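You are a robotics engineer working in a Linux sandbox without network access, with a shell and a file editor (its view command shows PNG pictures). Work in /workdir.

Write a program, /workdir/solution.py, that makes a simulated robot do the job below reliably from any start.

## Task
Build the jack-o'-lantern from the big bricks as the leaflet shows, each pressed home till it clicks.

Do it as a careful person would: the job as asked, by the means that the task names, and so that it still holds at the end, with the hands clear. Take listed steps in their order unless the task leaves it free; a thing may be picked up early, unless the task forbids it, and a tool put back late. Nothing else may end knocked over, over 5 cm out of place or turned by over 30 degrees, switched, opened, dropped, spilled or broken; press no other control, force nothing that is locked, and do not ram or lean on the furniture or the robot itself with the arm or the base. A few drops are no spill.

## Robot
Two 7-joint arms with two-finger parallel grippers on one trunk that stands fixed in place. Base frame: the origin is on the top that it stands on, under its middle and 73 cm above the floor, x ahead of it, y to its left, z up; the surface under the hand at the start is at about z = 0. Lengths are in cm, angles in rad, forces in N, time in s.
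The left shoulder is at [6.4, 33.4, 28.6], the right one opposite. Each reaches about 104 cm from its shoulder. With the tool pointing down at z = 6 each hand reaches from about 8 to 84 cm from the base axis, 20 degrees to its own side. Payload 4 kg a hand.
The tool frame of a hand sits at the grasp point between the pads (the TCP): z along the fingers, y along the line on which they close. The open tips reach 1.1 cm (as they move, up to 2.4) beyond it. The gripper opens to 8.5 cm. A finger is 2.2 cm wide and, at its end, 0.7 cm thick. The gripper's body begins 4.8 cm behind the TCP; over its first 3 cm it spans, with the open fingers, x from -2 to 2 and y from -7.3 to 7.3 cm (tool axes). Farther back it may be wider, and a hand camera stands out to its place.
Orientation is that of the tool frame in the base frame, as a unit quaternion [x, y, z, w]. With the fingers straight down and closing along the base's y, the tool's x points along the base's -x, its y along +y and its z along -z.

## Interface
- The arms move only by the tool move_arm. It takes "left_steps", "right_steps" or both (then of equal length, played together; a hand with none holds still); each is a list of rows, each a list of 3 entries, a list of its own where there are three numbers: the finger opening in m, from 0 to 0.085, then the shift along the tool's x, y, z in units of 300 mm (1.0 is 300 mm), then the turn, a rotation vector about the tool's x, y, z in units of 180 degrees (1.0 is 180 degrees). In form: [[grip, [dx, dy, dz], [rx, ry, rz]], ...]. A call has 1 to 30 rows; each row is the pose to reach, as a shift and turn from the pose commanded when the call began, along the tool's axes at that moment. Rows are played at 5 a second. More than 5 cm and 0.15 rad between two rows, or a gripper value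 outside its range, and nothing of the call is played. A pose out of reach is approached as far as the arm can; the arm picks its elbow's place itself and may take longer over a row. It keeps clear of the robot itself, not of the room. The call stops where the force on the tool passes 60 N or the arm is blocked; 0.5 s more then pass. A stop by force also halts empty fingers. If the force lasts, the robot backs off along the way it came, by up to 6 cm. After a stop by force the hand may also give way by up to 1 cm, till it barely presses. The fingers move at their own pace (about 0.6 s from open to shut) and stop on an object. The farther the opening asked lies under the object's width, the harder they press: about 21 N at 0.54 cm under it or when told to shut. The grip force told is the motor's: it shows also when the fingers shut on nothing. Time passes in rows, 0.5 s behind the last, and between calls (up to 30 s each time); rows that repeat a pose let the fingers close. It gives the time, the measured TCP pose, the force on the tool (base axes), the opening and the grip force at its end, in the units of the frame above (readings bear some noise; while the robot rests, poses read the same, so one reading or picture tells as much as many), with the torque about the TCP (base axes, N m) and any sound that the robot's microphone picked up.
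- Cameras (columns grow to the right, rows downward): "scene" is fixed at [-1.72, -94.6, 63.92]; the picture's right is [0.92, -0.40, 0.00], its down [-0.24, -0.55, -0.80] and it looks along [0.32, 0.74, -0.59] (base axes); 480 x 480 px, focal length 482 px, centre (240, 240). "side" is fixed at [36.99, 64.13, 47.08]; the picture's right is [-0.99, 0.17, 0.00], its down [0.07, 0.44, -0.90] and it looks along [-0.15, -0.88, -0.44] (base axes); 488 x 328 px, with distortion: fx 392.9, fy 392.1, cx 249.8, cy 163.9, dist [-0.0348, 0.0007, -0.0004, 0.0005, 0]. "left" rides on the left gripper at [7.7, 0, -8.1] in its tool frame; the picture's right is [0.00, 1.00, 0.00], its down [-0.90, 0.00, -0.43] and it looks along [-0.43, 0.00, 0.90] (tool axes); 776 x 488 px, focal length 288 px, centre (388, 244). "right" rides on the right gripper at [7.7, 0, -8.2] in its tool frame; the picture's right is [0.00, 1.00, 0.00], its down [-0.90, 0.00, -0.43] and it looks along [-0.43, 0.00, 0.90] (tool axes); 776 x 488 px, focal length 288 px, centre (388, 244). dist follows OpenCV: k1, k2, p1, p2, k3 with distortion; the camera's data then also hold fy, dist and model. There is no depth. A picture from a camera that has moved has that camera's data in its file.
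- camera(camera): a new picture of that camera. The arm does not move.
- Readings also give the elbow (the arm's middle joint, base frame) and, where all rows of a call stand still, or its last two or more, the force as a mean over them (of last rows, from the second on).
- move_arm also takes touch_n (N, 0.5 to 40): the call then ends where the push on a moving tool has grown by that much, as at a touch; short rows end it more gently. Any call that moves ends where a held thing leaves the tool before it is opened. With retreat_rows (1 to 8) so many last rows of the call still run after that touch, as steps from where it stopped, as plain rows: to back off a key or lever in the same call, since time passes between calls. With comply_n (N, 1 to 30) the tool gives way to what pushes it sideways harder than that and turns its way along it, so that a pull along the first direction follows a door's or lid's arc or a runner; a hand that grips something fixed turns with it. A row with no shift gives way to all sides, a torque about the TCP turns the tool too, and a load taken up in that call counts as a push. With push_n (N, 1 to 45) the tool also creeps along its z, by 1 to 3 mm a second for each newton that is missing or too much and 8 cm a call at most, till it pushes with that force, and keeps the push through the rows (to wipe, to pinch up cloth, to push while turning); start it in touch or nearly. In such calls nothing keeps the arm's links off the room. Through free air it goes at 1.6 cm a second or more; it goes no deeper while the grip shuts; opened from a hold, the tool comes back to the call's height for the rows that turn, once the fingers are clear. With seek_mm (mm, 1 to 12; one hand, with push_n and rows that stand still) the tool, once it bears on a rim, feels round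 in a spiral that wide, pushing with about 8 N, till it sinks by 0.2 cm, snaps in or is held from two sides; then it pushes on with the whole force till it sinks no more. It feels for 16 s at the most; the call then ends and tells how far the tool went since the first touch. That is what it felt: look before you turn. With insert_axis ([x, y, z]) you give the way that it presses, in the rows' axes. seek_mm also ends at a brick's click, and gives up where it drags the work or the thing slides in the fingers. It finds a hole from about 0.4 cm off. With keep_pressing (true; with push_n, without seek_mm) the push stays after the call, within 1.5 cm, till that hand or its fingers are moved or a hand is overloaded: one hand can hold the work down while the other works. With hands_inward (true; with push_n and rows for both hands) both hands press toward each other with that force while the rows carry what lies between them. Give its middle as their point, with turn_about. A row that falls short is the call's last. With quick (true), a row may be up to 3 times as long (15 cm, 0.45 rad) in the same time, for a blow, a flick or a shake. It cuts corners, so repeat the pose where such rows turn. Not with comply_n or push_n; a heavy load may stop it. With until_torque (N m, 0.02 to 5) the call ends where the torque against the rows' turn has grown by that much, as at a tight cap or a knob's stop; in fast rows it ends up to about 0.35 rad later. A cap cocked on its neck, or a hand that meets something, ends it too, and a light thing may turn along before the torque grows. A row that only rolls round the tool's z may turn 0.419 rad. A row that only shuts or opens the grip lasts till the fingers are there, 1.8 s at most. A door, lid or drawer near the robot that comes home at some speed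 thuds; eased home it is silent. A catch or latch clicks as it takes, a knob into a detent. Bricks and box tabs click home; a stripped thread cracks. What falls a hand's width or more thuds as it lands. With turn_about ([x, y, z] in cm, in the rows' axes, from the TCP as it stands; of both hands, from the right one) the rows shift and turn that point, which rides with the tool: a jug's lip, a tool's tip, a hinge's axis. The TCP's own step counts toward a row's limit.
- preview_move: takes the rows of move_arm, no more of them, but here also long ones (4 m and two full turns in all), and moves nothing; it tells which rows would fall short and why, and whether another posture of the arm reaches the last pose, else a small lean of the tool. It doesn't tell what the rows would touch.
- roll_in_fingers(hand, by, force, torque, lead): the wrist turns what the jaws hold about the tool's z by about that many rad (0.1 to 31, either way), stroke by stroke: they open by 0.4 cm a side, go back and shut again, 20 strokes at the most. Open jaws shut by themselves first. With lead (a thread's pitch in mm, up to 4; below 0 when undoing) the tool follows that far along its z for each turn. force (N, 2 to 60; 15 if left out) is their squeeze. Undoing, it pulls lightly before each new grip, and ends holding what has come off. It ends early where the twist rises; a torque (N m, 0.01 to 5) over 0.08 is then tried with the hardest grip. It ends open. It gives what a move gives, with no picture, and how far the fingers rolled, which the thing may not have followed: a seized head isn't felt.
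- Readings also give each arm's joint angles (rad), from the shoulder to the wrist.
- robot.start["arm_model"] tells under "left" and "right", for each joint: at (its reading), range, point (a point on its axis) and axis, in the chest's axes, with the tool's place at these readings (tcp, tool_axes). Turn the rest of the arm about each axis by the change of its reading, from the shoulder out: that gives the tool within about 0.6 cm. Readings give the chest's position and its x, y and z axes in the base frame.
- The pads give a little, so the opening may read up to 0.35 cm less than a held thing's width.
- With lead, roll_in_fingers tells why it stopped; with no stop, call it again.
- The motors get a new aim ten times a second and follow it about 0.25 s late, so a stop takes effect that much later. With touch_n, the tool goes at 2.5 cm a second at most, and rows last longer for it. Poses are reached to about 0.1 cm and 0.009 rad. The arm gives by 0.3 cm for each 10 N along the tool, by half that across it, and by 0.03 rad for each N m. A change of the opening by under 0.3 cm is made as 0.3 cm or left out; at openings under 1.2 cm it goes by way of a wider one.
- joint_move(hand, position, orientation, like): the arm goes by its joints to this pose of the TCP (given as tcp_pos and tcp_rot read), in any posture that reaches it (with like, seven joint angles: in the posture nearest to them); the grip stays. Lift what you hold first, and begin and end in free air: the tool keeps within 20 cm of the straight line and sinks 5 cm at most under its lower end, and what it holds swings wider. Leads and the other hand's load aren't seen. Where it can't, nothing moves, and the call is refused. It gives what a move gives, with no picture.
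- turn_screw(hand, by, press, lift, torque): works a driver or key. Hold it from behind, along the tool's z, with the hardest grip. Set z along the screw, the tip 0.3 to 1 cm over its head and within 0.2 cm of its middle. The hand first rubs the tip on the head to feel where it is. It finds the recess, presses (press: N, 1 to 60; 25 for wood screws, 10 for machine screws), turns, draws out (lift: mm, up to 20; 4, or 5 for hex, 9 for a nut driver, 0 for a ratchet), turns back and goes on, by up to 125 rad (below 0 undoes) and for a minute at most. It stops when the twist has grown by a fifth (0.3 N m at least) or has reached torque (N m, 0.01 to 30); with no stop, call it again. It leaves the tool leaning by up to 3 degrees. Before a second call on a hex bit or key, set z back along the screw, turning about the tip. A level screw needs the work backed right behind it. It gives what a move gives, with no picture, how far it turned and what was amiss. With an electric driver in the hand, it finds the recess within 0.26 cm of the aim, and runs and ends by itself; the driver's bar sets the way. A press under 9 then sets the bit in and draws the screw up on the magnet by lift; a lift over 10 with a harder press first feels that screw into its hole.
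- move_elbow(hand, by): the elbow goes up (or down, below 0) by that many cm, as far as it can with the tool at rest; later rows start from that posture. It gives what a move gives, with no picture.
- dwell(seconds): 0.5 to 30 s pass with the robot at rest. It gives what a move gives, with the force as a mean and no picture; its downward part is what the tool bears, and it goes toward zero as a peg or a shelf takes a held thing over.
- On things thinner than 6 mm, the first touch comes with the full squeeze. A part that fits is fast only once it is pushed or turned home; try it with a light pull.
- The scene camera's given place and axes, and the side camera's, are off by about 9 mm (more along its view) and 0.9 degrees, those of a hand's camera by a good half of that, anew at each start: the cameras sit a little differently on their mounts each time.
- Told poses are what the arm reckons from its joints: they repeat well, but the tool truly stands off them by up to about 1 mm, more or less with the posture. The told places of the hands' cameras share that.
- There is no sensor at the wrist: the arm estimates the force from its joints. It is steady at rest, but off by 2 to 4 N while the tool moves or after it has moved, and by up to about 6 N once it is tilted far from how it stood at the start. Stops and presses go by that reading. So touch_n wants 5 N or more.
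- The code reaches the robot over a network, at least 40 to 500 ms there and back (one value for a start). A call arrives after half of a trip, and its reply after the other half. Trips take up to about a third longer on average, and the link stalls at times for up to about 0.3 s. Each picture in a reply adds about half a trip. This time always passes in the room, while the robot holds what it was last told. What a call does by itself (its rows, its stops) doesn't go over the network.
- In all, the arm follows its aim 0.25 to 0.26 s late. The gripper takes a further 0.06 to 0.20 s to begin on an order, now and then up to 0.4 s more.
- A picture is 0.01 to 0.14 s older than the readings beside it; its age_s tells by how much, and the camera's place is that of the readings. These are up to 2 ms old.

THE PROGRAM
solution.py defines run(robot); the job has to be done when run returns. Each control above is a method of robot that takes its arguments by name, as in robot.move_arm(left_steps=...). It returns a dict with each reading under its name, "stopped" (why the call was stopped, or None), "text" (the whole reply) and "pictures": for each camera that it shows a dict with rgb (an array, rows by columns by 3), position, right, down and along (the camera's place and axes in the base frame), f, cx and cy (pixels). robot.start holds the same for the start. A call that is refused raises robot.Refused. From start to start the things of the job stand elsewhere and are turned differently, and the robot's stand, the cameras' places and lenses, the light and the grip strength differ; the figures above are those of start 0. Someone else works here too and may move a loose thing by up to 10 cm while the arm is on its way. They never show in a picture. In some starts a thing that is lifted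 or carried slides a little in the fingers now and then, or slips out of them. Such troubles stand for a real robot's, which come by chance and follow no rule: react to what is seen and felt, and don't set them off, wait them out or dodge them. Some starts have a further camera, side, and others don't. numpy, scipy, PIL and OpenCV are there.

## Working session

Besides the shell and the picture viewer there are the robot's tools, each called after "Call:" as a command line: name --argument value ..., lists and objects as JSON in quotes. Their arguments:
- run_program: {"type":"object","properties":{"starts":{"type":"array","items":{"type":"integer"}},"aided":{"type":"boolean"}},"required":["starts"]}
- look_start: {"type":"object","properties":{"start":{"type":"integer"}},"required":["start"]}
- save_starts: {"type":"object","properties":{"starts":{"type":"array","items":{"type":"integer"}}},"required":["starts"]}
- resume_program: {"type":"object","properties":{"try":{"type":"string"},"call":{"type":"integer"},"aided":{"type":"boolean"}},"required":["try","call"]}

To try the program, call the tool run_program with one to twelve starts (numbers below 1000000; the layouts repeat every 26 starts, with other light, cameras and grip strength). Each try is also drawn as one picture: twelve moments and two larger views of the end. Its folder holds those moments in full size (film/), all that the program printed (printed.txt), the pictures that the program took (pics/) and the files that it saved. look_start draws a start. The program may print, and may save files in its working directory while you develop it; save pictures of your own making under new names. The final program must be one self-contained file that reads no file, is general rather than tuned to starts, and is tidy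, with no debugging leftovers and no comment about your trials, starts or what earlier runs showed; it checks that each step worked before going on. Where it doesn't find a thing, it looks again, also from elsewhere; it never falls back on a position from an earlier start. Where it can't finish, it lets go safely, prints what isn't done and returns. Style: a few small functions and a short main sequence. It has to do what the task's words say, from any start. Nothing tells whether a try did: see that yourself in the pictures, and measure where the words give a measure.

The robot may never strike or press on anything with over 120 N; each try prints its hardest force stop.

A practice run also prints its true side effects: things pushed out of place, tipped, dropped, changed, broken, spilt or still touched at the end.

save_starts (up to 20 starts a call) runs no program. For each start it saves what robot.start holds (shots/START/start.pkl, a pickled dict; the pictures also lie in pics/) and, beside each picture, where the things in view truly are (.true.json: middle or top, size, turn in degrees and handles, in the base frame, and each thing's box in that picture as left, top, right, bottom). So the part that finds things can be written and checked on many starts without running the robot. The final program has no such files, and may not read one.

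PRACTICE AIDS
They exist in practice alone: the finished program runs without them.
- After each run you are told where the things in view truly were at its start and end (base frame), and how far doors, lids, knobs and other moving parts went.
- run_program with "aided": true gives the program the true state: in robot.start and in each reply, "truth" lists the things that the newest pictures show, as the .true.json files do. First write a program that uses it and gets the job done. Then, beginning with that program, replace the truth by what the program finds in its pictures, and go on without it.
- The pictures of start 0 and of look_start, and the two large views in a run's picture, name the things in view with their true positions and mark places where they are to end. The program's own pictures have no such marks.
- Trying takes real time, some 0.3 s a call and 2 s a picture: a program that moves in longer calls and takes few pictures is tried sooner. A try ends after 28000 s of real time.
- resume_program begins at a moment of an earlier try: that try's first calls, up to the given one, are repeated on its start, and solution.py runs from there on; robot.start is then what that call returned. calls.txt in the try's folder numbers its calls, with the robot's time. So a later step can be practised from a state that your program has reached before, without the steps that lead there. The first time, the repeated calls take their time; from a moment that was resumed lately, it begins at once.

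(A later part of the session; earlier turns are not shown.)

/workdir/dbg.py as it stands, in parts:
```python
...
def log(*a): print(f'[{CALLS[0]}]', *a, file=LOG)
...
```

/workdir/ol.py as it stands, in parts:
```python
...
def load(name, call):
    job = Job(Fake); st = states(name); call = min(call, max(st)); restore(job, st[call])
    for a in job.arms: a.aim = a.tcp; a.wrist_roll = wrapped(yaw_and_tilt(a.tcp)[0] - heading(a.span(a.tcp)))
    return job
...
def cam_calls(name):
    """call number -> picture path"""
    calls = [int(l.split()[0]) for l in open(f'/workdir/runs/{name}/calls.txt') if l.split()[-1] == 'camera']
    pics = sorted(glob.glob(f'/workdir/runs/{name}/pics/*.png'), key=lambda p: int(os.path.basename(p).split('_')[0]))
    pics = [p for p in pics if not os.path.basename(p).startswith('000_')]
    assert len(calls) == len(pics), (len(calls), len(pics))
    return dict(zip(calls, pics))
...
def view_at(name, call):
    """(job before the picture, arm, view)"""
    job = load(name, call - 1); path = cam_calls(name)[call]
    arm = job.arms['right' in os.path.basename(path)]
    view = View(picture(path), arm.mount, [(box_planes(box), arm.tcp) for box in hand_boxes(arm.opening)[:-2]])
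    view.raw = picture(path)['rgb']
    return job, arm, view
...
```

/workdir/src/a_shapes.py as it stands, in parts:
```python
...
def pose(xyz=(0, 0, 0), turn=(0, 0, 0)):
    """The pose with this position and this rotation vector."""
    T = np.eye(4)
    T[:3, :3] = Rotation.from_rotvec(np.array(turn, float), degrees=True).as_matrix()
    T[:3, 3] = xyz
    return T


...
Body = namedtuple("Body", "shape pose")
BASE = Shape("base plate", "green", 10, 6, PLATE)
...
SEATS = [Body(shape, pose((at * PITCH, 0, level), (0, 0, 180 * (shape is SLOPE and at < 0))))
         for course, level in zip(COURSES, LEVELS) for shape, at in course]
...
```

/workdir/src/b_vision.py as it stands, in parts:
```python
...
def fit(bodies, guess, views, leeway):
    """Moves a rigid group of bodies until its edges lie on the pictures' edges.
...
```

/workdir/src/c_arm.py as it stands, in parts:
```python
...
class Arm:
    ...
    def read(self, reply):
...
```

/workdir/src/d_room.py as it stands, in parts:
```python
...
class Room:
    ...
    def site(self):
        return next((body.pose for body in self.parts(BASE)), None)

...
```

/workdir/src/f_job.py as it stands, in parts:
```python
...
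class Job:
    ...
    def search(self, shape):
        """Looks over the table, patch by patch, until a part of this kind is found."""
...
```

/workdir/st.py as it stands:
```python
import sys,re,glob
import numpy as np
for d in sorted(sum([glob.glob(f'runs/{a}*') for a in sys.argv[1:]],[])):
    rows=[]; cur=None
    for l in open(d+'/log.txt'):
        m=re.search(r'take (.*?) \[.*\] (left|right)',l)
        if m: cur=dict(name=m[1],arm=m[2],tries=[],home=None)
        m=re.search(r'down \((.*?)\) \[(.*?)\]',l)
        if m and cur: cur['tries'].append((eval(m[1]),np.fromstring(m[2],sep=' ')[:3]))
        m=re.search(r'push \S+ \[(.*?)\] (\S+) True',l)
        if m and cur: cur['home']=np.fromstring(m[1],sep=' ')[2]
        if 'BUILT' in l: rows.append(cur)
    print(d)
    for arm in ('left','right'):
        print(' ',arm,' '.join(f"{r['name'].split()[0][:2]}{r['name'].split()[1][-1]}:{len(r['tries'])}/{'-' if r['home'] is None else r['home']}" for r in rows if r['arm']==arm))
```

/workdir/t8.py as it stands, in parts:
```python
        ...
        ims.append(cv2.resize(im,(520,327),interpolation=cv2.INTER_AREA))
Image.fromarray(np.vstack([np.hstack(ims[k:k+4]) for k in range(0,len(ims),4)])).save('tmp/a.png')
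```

```bash
cd /workdir; python st.py 029 030; cat > t31.py <<'E'
import sys,re,glob
import numpy as np
# for every attempt: offset of the measured tcp from the un-nudged goal, success
R=[]
for d in sorted(sum([glob.glob(f'runs/{a}*') for a in sys.argv[1:]],[])):
    cur=[]
    for l in open(d+'/log.txt'):
        m=re.search(r'take (.*?) \[.*\] (left|right)',l)
        if m: name,arm=m[1],m[2]; cur=[]
        m=re.search(r'down \((.*?)\) \[(.*?)\]',l)
        if m:
            n=np.array(eval(m[1]),float); o=np.fromstring(m[2],sep=' ')
            cur.append([d[-3:],name,arm,n,n+o[:2],o[2],False])
            R.append(cur[-1])
        if 'BUILT' in l: cur[-1][-1]=True
import matplotlib; matplotlib.use('Agg'); import matplotlib.pyplot as plt
fig,ax=plt.subplots(1,2,figsize=(14,7))
for a,arm in zip(ax,('left','right')):
    for r in R:
        if r[2]==arm: a.plot(r[4][0]+np.random.randn()*.002,r[4][1]+np.random.randn()*.002,'go' if r[-1] else 'rx',alpha=.6)
    a.set_title(arm); a.grid(); a.set_aspect('equal')
fig.savefig('tmp/a.png',dpi=80)
print(np.mean([r[-1] for r in R if not r[3].any()]),len(R))
E
python t31.py 025 026 029 030
```

```text
runs/029_start107
  left 
  right or3:1/- or3:1/- bl4:1/- or2:1/0.02 or2:1/0.0 ye2:1/0.03 or3:1/0.04 or3:1/-0.03 or2:1/0.04 bl2:1/0.04 bl2:1/0.04 or1:1/0.05 or1:2/0.17 or4:1/- ore:1/0.07 ore:1/0.06 gr3:1/- br2:1/-0.01 bre:1/0.03
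runs/029_start117
  left or3:2/- or2:1/0.05 ye2:1/- or1:2/0.02 or4:1/- ore:1/0.01 ore:2/0.02 gr3:1/- bre:1/0.03
  right or3:1/-0.05 bl4:1/- or2:1/0.01 or3:1/-0.01 or3:1/-0.0 or2:1/0.06 bl2:1/0.02 bl2:1/0.05 or1:1/0.05 br2:2/0.12
runs/029_start118
  left bl2:1/-0.0 or1:6/0.12 or4:1/- ore:1/0.05 gr3:1/-
  right or3:1/0.0 or3:1/0.01 bl4:1/- or2:1/-0.02 or2:1/-0.0 ye2:1/0.01 or3:1/0.0 or3:1/-0.04 or2:1/0.02 bl2:2/0.02 or1:1/0.11 ore:1/0.01 br2:1/0.01 bre:1/0.06
runs/029_start124
  left or3:1/0.0 or3:1/-0.01 bl4:1/- or2:1/0.03 or2:1/-0.05 ye2:1/-0.02 or3:1/-0.02 or3:1/- or2:1/0.07 bl2:1/0.07 bl2:1/0.01 or1:1/0.05 or1:1/0.01 or4:1/-
  right ore:1/0.04
runs/030_start131
  left or3:1/0.03 bl2:1/-0.03 or1:1/- or1:1/0.02 or4:1/- br2:1/-0.0
  right or3:1/- bl4:1/- or2:2/0.01 or2:1/0.05 ye2:1/0.02 or3:1/- or3:1/- or2:2/0.04 bl2:3/- ore:1/0.07 ore:1/-0.0 gr3:1/- bre:1/0.1
runs/030_start132
  left or3:1/- or3:1/- bl4:1/- or2:1/-0.01 or2:2/0.0 ye2:1/-0.03 or3:1/0.03 or1:1/0.09 or4:1/- ore:1/0.07
  right or3:1/- or2:1/0.04 bl2:1/0.08 bl2:1/0.08 or1:2/0.13 ore:1/0.08
runs/030_start134
  left or3:1/- or3:1/- bl4:1/- or2:1/-0.02 or2:2/-0.03 or2:1/0.05 bl2:1/0.05 or1:1/0.03 or4:1/- ore:1/0.03 gr3:2/- br2:1/0.06 bre:1/0.02
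  right ye2:1/0.04 or3:1/- or3:1/0.0 bl2:1/- or1:2/0.09 ore:1/0.01
runs/030_start135
  left or3:1/-0.03 bl4:1/- or2:1/-0.05 ye2:1/0.04 or3:1/- bl2:1/0.11 or1:1/-0.0 or1:4/0.14 or4:1/- ore:2/0.38 ore:1/0.03 gr3:2/-
  right or3:1/- or2:2/-0.02 or3:2/- or2:2/0.06 bl2:1/0.04 br2:2/0.1 bre:1/0.06
runs/030_start136
  left or3:1/- or3:1/-0.01 bl4:1/- or2:1/-0.02 or2:1/0.13 ye2:1/-0.04 or3:1/- bl2:1/- or1:1/- or4:1/- ore:1/0.02 br2:2/0.07
  right or3:1/- or2:1/0.07 bl2:2/0.03 or1:1/- ore:1/- gr3:1/- bre:1/0.0
runs/030_start137
  left or3:3/0.06 bl4:1/- or2:1/0.02 or2:1/-0.01 ye2:1/-0.01 or3:1/- or2:1/0.04 bl2:1/0.01 or1:1/0.0 ore:1/0.02 gr3:2/0.06 br2:1/0.07 bre:1/0.05
  right or3:1/-0.05 or3:1/- bl2:1/0.03 or1:2/0.14 or4:1/- ore:1/-Traceback (most recent call last):
  File "/workdir/t31.py", line 16, in <module>
    import matplotlib; matplotlib.use('Agg'); import matplotlib.pyplot as plt
    ^^^^^^^^^^^^^^^^^
ModuleNotFoundError: No module named 'matplotlib'
```

```bash
cd /workdir; python - <<'E'
import re
s=open('t31.py').read()
s=s[:s.index('import matplotlib')]+'''
R=[r for r in R]
for axis in (0,1):
    print('axis',axis)
    for lo in np.arange(-0.16,0.16,0.03):
        S=[r[-1] for r in R if lo<=r[4][axis]<lo+0.03 and abs(r[4][1-axis])<0.05]
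        if S: print(f'  {lo+0.015:.3f} n={len(S)} ok={np.mean(S):.2f}')
print(np.mean([r[-1] for r in R if not r[3].any()]),len(R))
for r in R:
    if not r[-1]: print(r[:3],r[3],r[4].round(2),r[5])
'''
open('t31.py','w').write(s)
E
python t31.py 025 026 029 030
```

```text
axis 0
  -0.145 n=2 ok=1.00
  -0.115 n=1 ok=1.00
  -0.085 n=7 ok=1.00
  -0.055 n=20 ok=0.90
  -0.025 n=39 ok=0.95
  0.005 n=62 ok=0.85
  0.035 n=58 ok=0.83
  0.065 n=27 ok=0.74
  0.095 n=5 ok=0.40
  0.125 n=1 ok=0.00
axis 1
  -0.115 n=1 ok=0.00
  -0.085 n=1 ok=0.00
  -0.055 n=16 ok=0.56
  -0.025 n=48 ok=0.81
  0.005 n=78 ok=0.88
  0.035 n=36 ok=0.89
  0.065 n=18 ok=0.89
  0.095 n=4 ok=0.00
0.8149779735682819 283
['rt0', 'orange 2x2', 'right'] [0. 0.] [-0.05 -0.1 ] -0.3
['rt0', 'orange 2x4', 'left'] [0. 0.] [0.03 0.04] -0.41
['rt0', 'orange slope', 'right'] [0. 0.] [0.03 0.09] -0.32
['112', 'black 2x4', 'left'] [0. 0.] [ 0.04 -0.05] -0.35
['112', 'yellow 2x2', 'right'] [0. 0.] [ 0.02 -0.04] -0.37
['112', 'orange 2x3', 'right'] [0. 0.] [ 0.07 -0.01] -0.4
['112', 'orange 2x2', 'left'] [0. 0.] [0.   0.08] -0.39
['112', 'black 2x2', 'right'] [0. 0.] [0.07 0.  ] -0.34
['112', 'orange 2x1', 'right'] [0. 0.] [-0.03  0.  ] -0.31
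['112', 'orange 2x1', 'right'] [-0.06  0.  ] [ 0.   -0.02] -0.33
['112', 'orange 2x1', 'right'] [0.06 0.  ] [0.   0.09] -0.29
['112', 'orange 2x1', 'right'] [0.   0.06] [0.03 0.07] -0.33
['112', 'orange 2x1', 'right'] [ 0.   -0.06] [0.03 0.01] -0.31
['112', 'orange 2x1', 'right'] [-0.12  0.  ] [-0.07  0.08] -0.33
['112', 'orange 2x1', 'right'] [0.12 0.  ] [0.12 0.01] -0.33
['117', 'yellow 2x2', 'left'] [0. 0.] [ 0.02 -0.05] -0.41
['107', 'orange 2x1', 'right'] [0. 0.] [ 0.01 -0.02] -0.29
['117', 'orange 2x3', 'left'] [0. 0.] [ 0.08 -0.05] -0.43
['117', 'orange 2x1', 'left'] [0. 0.] [ 0.   -0.07] -0.36
['117', 'orange slope', 'left'] [0. 0.] [ 0.04 -0.06] -0.41
['117', 'brown 2x2', 'right'] [0. 0.] [0.05 0.02] -0.36
['118', 'orange 2x3', 'left'] [0. 0.] [ 0.18 -0.25] -3.31
['118', 'black 2x2', 'right'] [0. 0.] [0.05 0.05] -0.4
['118', 'orange 2x1', 'left'] [0. 0.] [0.08 0.04] -0.28
['118', 'orange 2x1', 'left'] [-0.06  0.  ] [-0.05  0.01] -0.33
['118', 'orange 2x1', 'left'] [0.06 0.  ] [ 0.03 -0.09] -0.3
['118', 'orange 2x1', 'left'] [0.   0.06] [0.02 0.08] -0.31
['118', 'orange 2x1', 'left'] [ 0.   -0.06] [ 0.07 -0.06] -0.33
['131', 'orange 2x2', 'right'] [0. 0.] [0.04 0.05] -0.39
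['131', 'orange 2x2', 'right'] [0. 0.] [ 0.04 -0.04] -0.37
['131', 'black 2x2', 'right'] [0. 0.] [-0.03 -0.07] -0.52
['131', 'black 2x2', 'right'] [0. 0.] [-0.08 -0.06] -0.42
['131', 'black 2x2', 'right'] [-0.06  0.  ] [-0.07 -0.01] -0.46
['132', 'orange 2x2', 'left'] [0. 0.] [ 0.   -0.07] -0.43
['132', 'orange 2x1', 'right'] [0. 0.] [-0.01  0.01] -0.32
['132', 'green 2x3 plate', 'left'] [0. 0.] [0.03 0.  ] -0.29
['134', 'orange 2x2', 'left'] [0. 0.] [ 0.04 -0.02] -0.41
['134', 'orange 2x1', 'right'] [0. 0.] [ 0.01 -0.01] -0.33
['134', 'green 2x3 plate', 'left'] [0. 0.] [0.06 0.  ] -0.33
['135', 'orange 2x2', 'right'] [0. 0.] [ 0.09 -0.02] -0.44
['135', 'orange 2x3', 'right'] [0. 0.] [ 0.09 -0.05] -0.4
['135', 'orange 2x2', 'right'] [0. 0.] [-0.05 -0.07] -0.34
['135', 'orange 2x1', 'left'] [0. 0.] [0.   0.01] -0.28
['135', 'orange 2x1', 'left'] [-0.06  0.  ] [-0.03 -0.06] -0.32
['135', 'orange 2x1', 'left'] [0.06 0.  ] [0.02 0.03] -0.24
['135', 'orange slope', 'left'] [0. 0.] [ 0.01 -0.02] -0.31
['135', 'green 2x3 plate', 'left'] [0. 0.] [ 0.04 -0.02] -0.35
['135', 'brown 2x2', 'right'] [0. 0.] [ 0.05 -0.04] -0.36
['136', 'orange 2x2', 'right'] [0. 0.] [-0.01  0.  ] -0.35
['136', 'orange 2x2', 'right'] [-0.06  0.  ] [-0.01 -0.11] -0.37
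['136', 'orange 2x2', 'right'] [0.06 0.  ] [0.17 0.03] -0.32
['136', 'orange 2x2', 'right'] [0.   0.06] [0.03 0.03] -0.37
['136', 'orange 2x2', 'right'] [ 0.   -0.06] [ 0.05 -0.12] -0.39
['136', 'orange 2x2', 'right'] [-0.12  0.  ] [-0.13 -0.07] -0.34
['136', 'orange 2x2', 'right'] [0.12 0.  ] [ 0.2  -0.02] -0.33
['136', 'orange 2x2', 'right'] [0. 0.] [ 0.01 -0.03] -0.35
['136', 'black 2x2', 'right'] [0. 0.] [ 0.01 -0.04] -0.35
['136', 'brown 2x2', 'left'] [0. 0.] [0.07 0.  ] -0.35
['137', 'orange 2x3', 'left'] [0. 0.] [0.06 0.03] -0.43
['137', 'orange 2x3', 'left'] [-0.06  0.  ] [-0.03  0.01] -0.4
['137', 'orange 2x1', 'right'] [0. 0.] [0.02 0.02] -0.22
['137', 'green 2x3 plate', 'left'] [0. 0.] [0.08 0.01] -0.46
```

```bash
cd /workdir; python - <<'E'
import re,glob,numpy as np
# depth after the last push for each attempt, and the outcome
for d in sorted(glob.glob('runs/029*')+glob.glob('runs/030*')+glob.glob('runs/026*')+glob.glob('runs/025*')):
    last=None
    for l in open(d+'/log.txt'):
        m=re.search(r'take (.*?) \[',l)
        if m: name=m[1]
        m=re.search(r'push \S+ \[(.*?)\] (\S+) (\S+)',l)
        if m: last=(np.fromstring(m[1],sep=' ')[2],m[2],m[3])
        if last and last[2]=='False' and ('came along' in l or 'down (' in l or 'TROUBLE' in l):
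            print(f"{last[0]:.2f}",'ALONG' if 'along' in l else 'no',name,last[1],d[-3:]); last=None
E

```

```text
0.01 ALONG orange 2x3 12.6 rt0
-0.39 ALONG black 2x4 16.6 rt0
-0.08 ALONG orange 2x3 14.4 rt0
-0.25 ALONG orange 2x3 16.9 rt0
-0.29 no orange 2x2 17.2 rt0
-0.37 ALONG orange 2x1 11.4 rt0
-0.38 no orange 2x4 16.9 rt0
-0.21 ALONG orange 2x4 16.1 rt0
-0.28 no orange slope 17.3 rt0
-0.25 ALONG orange 2x3 16.4 112
-0.30 no black 2x4 16.4 112
-0.17 ALONG black 2x4 16.8 112
-0.34 no yellow 2x2 16.3 112
-0.09 ALONG orange 2x3 14.8 112
-0.36 no orange 2x3 15.6 112
-0.30 ALONG orange 2x3 17.2 112
-0.38 no orange 2x2 17.4 112
0.16 ALONG black 2x2 18.1 112
-0.31 no black 2x2 15.9 112
0.06 ALONG black 2x2 17.0 112
-0.31 no orange 2x1 11.7 112
-0.33 no orange 2x1 9.5 112
-0.29 no orange 2x1 9.4 112
-0.33 no orange 2x1 9.6 112
-0.30 no orange 2x1 11.8 112
-0.33 no orange 2x1 10.4 112
-0.33 no orange 2x1 10.3 112
0.04 ALONG orange 2x3 13.7 117
-0.04 ALONG orange 2x3 13.8 117
-0.28 ALONG black 2x4 15.6 117
-0.41 no yellow 2x2 19.0 117
-0.16 ALONG orange 2x3 16.9 117
-0.13 ALONG orange 2x3 13.7 107
-0.20 ALONG orange 2x3 15.4 107
-0.28 ALONG black 2x4 15.9 107
-0.29 no orange 2x1 10.5 107
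-0.26 ALONG orange 2x4 17.4 107
-0.09 ALONG green 2x3 plate 12.7 107
-0.41 no orange 2x3 15.5 117
-0.23 ALONG orange 2x3 16.7 117
-0.30 ALONG black 2x4 16.7 117
0.00 ALONG yellow 2x2 16.0 117
-0.35 no orange 2x1 11.3 117
-0.30 ALONG orange 2x4 16.3 117
-0.41 no orange slope 19.0 117
0.03 ALONG green 2x3 plate 13.4 117
-0.35 no brown 2x2 16.5 117
-0.26 ALONG black 2x4 17.8 118
-0.38 no black 2x2 15.7 118
-0.27 no orange 2x1 11.2 118
-0.32 no orange 2x1 11.3 118
-0.30 no orange 2x1 11.2 118
-0.31 no orange 2x1 11.5 118
-0.32 no orange 2x1 11.7 118
-0.25 ALONG orange 2x4 15.9 118
-0.15 ALONG green 2x3 plate 14.0 118
-0.30 ALONG black 2x4 16.3 124
-0.25 ALONG orange 2x3 16.9 124
-0.02 ALONG orange 2x4 13.3 124
-0.07 ALONG orange 2x3 14.7 131
-0.29 ALONG black 2x4 15.1 131
-0.39 no orange 2x2 9.3 131
-0.29 ALONG orange 2x3 16.6 131
-0.00 ALONG orange 2x3 14.3 131
-0.37 no orange 2x2 18.0 131
-0.51 no black 2x2 17.2 131
-0.42 no black 2x2 14.8 131
-0.45 no black 2x2 16.6 131
-0.08 ALONG black 2x2 15.7 131
0.06 ALONG orange 2x1 10.3 131
-0.26 ALONG orange 2x4 17.4 131
-0.03 ALONG green 2x3 plate 14.2 131
-0.08 ALONG orange 2x3 13.3 132
-0.29 ALONG orange 2x3 16.8 132
-0.27 ALONG black 2x4 16.8 132
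-0.43 no orange 2x2 11.3 132
-0.25 ALONG orange 2x3 16.5 132
-0.32 no orange 2x1 10.9 132
-0.25 ALONG orange 2x4 16.2 132
-0.12 ALONG green 2x3 plate 15.4 132
-0.09 ALONG orange 2x3 14.9 134
-0.02 ALONG orange 2x3 11.1 134
-0.19 ALONG black 2x4 19.0 134
-0.40 no orange 2x2 12.9 134
-0.11 ALONG orange 2x3 14.9 134
0.07 ALONG black 2x2 18.0 134
-0.32 no orange 2x1 11.5 134
-0.24 ALONG orange 2x4 17.0 134
-0.23 no green 2x3 plate 17.0 134
-0.01 ALONG green 2x3 plate 13.3 134
-0.04 ALONG orange 2x3 14.2 135
-0.26 ALONG black 2x4 16.5 135
-0.43 no orange 2x2 10.9 135
-0.29 ALONG orange 2x3 16.9 135
-0.39 no orange 2x3 17.7 135
-0.23 ALONG orange 2x3 17.4 135
-0.33 no orange 2x2 16.4 135
-0.28 no orange 2x1 11.1 135
-0.32 no orange 2x1 11.1 135
-0.24 no orange 2x1 11.4 135
-0.27 ALONG orange 2x4 16.9 135
-0.30 no orange slope 16.4 135
-0.31 no green 2x3 plate 16.8 135
-0.20 ALONG green 2x3 plate 16.0 135
-0.36 no brown 2x2 16.7 135
-0.27 ALONG orange 2x3 17.0 136
-0.26 ALONG black 2x4 18.4 136
-0.01 ALONG orange 2x3 15.2 136
-0.07 ALONG orange 2x3 12.6 136
-0.34 no orange 2x2 13.8 136
-0.37 no orange 2x2 17.7 136
-0.32 no orange 2x2 18.5 136
-0.37 no orange 2x2 16.7 136
-0.38 no orange 2x2 17.3 136
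-0.34 no orange 2x2 18.0 136
-0.33 no orange 2x2 15.4 136
-0.35 no orange 2x2 17.1 136
-0.33 no black 2x2 17.2 136
0.09 ALONG black 2x2 17.0 136
-0.00 ALONG orange 2x1 11.3 136
-0.31 ALONG orange 2x4 17.4 136
0.03 ALONG orange slope 17.5 136
-0.14 ALONG green 2x3 plate 15.2 136
-0.34 no brown 2x2 16.7 136
-0.41 no orange 2x3 17.0 137
-0.39 no orange 2x3 15.3 137
-0.21 ALONG black 2x4 16.7 137
-0.07 ALONG orange 2x3 15.2 137
-0.29 ALONG orange 2x3 16.8 137
-0.22 no orange 2x1 13.3 137
-0.23 ALONG orange 2x4 15.7 137
0.01 ALONG orange slope 17.8 137
-0.35 no green 2x3 plate 15.0 137
```

```bash
cd /workdir; cat > t32.py <<'E'
from ol import *
import sys
def topmost(built):
    return [s for s in built if not any(o.pose[2,3]>s.pose[2,3] and abs(o.pose[0,3]-s.pose[0,3])<o.shape.half[0]+s.shape.half[0] for o in built)]
def score(built,site,view):
    r=fit([Body(BASE,np.eye(4)),*built],site,[view],(0.1,0.1,0.1,0.3,0.3,1)); return r.found-r.missing
for run in sys.argv[1:]:
    cc=cam_calls(run)
    calls=[int(l[1:l.index(']')]) for l in open(f'/workdir/runs/{run}/log.txt') if '  site [' in l]
    for c in calls:
        job,arm,view=view_at(run,c)
        job2=load(run,c); a2=job2.arms[arm.side=='right']
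        if a2.load: view.blockers.append((a2.load.shape.planes,a2.tcp@a2.load.pose))
        built=job.room.built; site=job2.room.site()
        base=score(built,site,view)
        pos=[(s.shape.name,base-score([o for o in built if o is not s],site,view)) for s in topmost(built)]
        neg=[(s.shape.name,score(built+[s],site,view)-base) for s in SEATS[len(built):len(built)+2] if s.pose[2,3]==SEATS[len(built)].pose[2,3]]
        print(run[-3:],c,len(built),'there',[(n,int(v)) for n,v in pos],'absent',[(n,int(v)) for n,v in neg])
E
python t32.py 030_start136 | cut -c1-200
```

```text
136 80 0 there [] absent [('orange 2x3', -64), ('orange 2x3', -167)]
136 83 0 there [] absent [('orange 2x3', -14), ('orange 2x3', -148)]
136 89 0 there [] absent [('orange 2x3', -56), ('orange 2x3', -576)]
136 107 1 there [('orange 2x3', 17)] absent [('orange 2x3', -56)]
136 110 1 there [('orange 2x3', 96)] absent [('orange 2x3', -6)]
136 125 2 there [('orange 2x3', 0), ('orange 2x3', 110)] absent [('black 2x4', -43), ('orange 2x2', 0)]
136 128 2 there [('orange 2x3', 0), ('orange 2x3', 90)] absent [('black 2x4', -26), ('orange 2x2', -55)]
136 134 2 there [('orange 2x3', 0), ('orange 2x3', 82)] absent [('black 2x4', -64), ('orange 2x2', -62)]
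136 153 3 there [('black 2x4', 74)] absent [('orange 2x2', -70), ('orange 2x2', -46)]
136 156 3 there [('black 2x4', 203)] absent [('orange 2x2', -6), ('orange 2x2', -58)]
136 169 4 there [('black 2x4', 218), ('orange 2x2', 105)] absent [('orange 2x2', -41)]
136 172 4 there [('black 2x4', 192), ('orange 2x2', 51)] absent [('orange 2x2', -1)]
136 185 5 there [('black 2x4', 119), ('orange 2x2', 158), ('orange 2x2', 0)] absent [('yellow 2x2', -62), ('orange 2x3', -191)]
136 188 5 there [('black 2x4', 58), ('orange 2x2', 138), ('orange 2x2', 33)] absent [('yellow 2x2', -4), ('orange 2x3', -185)]
136 203 6 there [('orange 2x2', 23), ('orange 2x2', 113), ('yellow 2x2', 142)] absent [('orange 2x3', -28), ('orange 2x3', -209)]
136 206 6 there [('orange 2x2', 0), ('orange 2x2', 114), ('yellow 2x2', 162)] absent [('orange 2x3', 9), ('orange 2x3', -179)]
136 212 6 there [('orange 2x2', 0), ('orange 2x2', 231), ('yellow 2x2', 337)] absent [('orange 2x3', -48), ('orange 2x3', -406)]
136 240 7 there [('orange 2x2', 18), ('yellow 2x2', 117), ('orange 2x3', 203)] absent [('orange 2x3', -2)]
136 243 7 there [('orange 2x2', 0), ('yellow 2x2', 132), ('orange 2x3', 236)] absent [('orange 2x3', -11)]
136 249 7 there [('orange 2x2', 0), ('yellow 2x2', 171), ('orange 2x3', 302)] absent [('orange 2x3', 449)]
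136 266 8 there [('yellow 2x2', 63), ('orange 2x3', 186), ('orange 2x3', 0)] absent [('orange 2x2', -43), ('black 2x2', -143)]
136 269 8 there [('yellow 2x2', 21), ('orange 2x3', 203), ('orange 2x3', 57)] absent [('orange 2x2', -6), ('black 2x2', -133)]
136 274 8 there [('yellow 2x2', 26), ('orange 2x3', 199), ('orange 2x3', 30)] absent [('orange 2x2', -6), ('black 2x2', -119)]
136 280 8 there [('yellow 2x2', 31), ('orange 2x3', 211), ('orange 2x3', 43)] absent [('orange 2x2', -1), ('black 2x2', -140)]
136 286 8 there [('yellow 2x2', 21), ('orange 2x3', 197), ('orange 2x3', 64)] absent [('orange 2x2', 4), ('black 2x2', -121)]
136 292 8 there [('yellow 2x2', 19), ('orange 2x3', 213), ('orange 2x3', 59)] absent [('orange 2x2', -11), ('black 2x2', -128)]
136 298 8 there [('yellow 2x2', 14), ('orange 2x3', 187), ('orange 2x3', 59)] absent [('orange 2x2', -30), ('black 2x2', -140)]
136 304 8 there [('yellow 2x2', 31), ('orange 2x3', 199), ('orange 2x3', 29)] absent [('orange 2x2', -21), ('black 2x2', -136)]
136 310 8 there [('yellow 2x2', 15), ('orange 2x3', 218), ('orange 2x3', 63)] absent [('orange 2x2', 3), ('black 2x2', -125)]
136 316 8 there [('yellow 2x2', 19), ('orange 2x3', 201), ('orange 2x3', 70)] absent [('orange 2x2', -4), ('black 2x2', -126)]
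136 335 8 there [('yellow 2x2', 78), ('orange 2x3', 197), ('orange 2x3', 0)] absent [('orange 2x2', -41), ('black 2x2', -159)]
136 338 8 there [('yellow 2x2', 25), ('orange 2x3', 220), ('orange 2x3', 58)] absent [('orange 2x2', -7), ('black 2x2', -144)]
136 353 9 there [('orange 2x3', 128), ('orange 2x3', 66), ('orange 2x2', 0)] absent [('black 2x2', -58), ('black 2x2', -98)]
136 356 9 there [('orange 2x3', 85), ('orange 2x3', 43), ('orange 2x2', 89)] absent [('black 2x2', -15), ('black 2x2', -83)]
136 362 9 there [('orange 2x3', 70), ('orange 2x3', 64), ('orange 2x2', 115)] absent [('black 2x2', -12), ('black 2x2', -89)]
136 380 10 there [('orange 2x3', 42), ('orange 2x2', 148), ('black 2x2', 134)] absent [('black 2x2', -42), ('orange 2x1', -64)]
136 383 10 there [('orange 2x3', 0), ('orange 2x2', 143), ('black 2x2', 120)] absent [('black 2x2', -7), ('orange 2x1', -61)]
136 389 10 there [('orange 2x3', 0), ('orange 2x2', 57), ('black 2x2', 99)] absent [('black 2x2', -1), ('orange 2x1', -59)]
136 406 11 there [('orange 2x2', 84), ('black 2x2', 27), ('black 2x2', 73)] absent [('orange 2x1', -82), ('orange 2x1', -34)]
136 409 11 there [('orange 2x2', 91), ('black 2x2', 61), ('black 2x2', 47)] absent [('orange 2x1', 7), ('orange 2x1', -11)]
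136 424 12 there [('orange 2x2', 125), ('black 2x2', 136), ('black 2x2', 88), ('orange 2x1', -34)] absent [('orange 2x1', -33)]
136 427 12 there [('orange 2x2', 143), ('black 2x2', 96), ('black 2x2', 96), ('orange 2x1', 0)] absent [('orange 2x1', 2)]
136 431 12 there [('orange 2x2', 131), ('black 2x2', 120), ('black 2x2', 69), ('orange 2x1', 0)] absent [('orange 2x1', -8)]
136 450 13 there [('orange 2x2', 0), ('black 2x2', 0), ('black 2x2', 101), ('orange 2x1', 0), ('orange 2x1', 72)] absent [('orange 2x4', -41), ('orange slope', 0)]
136 453 13 there [('orange 2x2', 0), ('black 2x2', 0), ('black 2x2', 86), ('orange 2x1', 0), ('orange 2x1', 66)] absent [('orange 2x4', -12), ('orange slope', -36)]
136 458 13 there [('orange 2x2', 0), ('black 2x2', 0), ('black 2x2', 88), ('orange 2x1', 0), ('orange 2x1', 81)] absent [('orange 2x4', -9), ('orange slope', -198)]
136 476 14 there [('orange 2x1', -78), ('orange 2x1', 23), ('orange 2x4', 51)] absent [('orange slope', -2), ('orange slope', -52)]
136 479 14 there [('orange 2x1', -34), ('orange 2x1', 4), ('orange 2x4', 176)] absent [('orange slope', 5), ('orange slope', -31)]
136 506 15 there [('orange 2x1', 13), ('orange 2x4', 326), ('orange slope', 161)] absent [('orange slope', -15)]
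136 509 15 there [('orange 2x1', 0), ('orange 2x4', 291), ('orange slope', 157)] absent [('orange slope', -6)]
136 515 15 there [('orange 2x1', 0), ('orange 2x4', 596), ('orange slope', 140)] absent [('orange slope', 4)]
136 532 16 there [('orange 2x4', 83), ('orange slope', 167), ('orange slope', 0)] absent [('green 2x3 plate', -42)]
136 535 16 there [('orange 2x4', 34), ('orange slope', 162), ('orange slope', 50)] absent [('green 2x3 plate', 9)]
136 540 16 there [('orange 2x4', -22), ('orange slope', 28), ('orange slope', 0)] absent [('green 2x3 plate', -42)]
136 560 17 there [('orange slope', 176), ('orange slope', 0), ('green 2x3 plate', 138)] absent [('brown 2x2', -67)]
136 563 17 there [('orange slope', 145), ('orange slope', 0), ('green 2x3 plate', 83)] absent [('brown 2x2', -17)]
136 569 17 there [('orange slope', 138), ('orange slope', 0), ('green 2x3 plate', 68)] absent [('brown 2x2', -13)]
136 585 18 there [('orange slope', 151), ('orange slope', 0), ('brown 2x2', 87)] absent [('brown tile', -39)]
136 588 18 there [('orange slope', 165), ('orange slope', -6), ('brown 2x2', 57)] absent [('brown tile', 21)]
```

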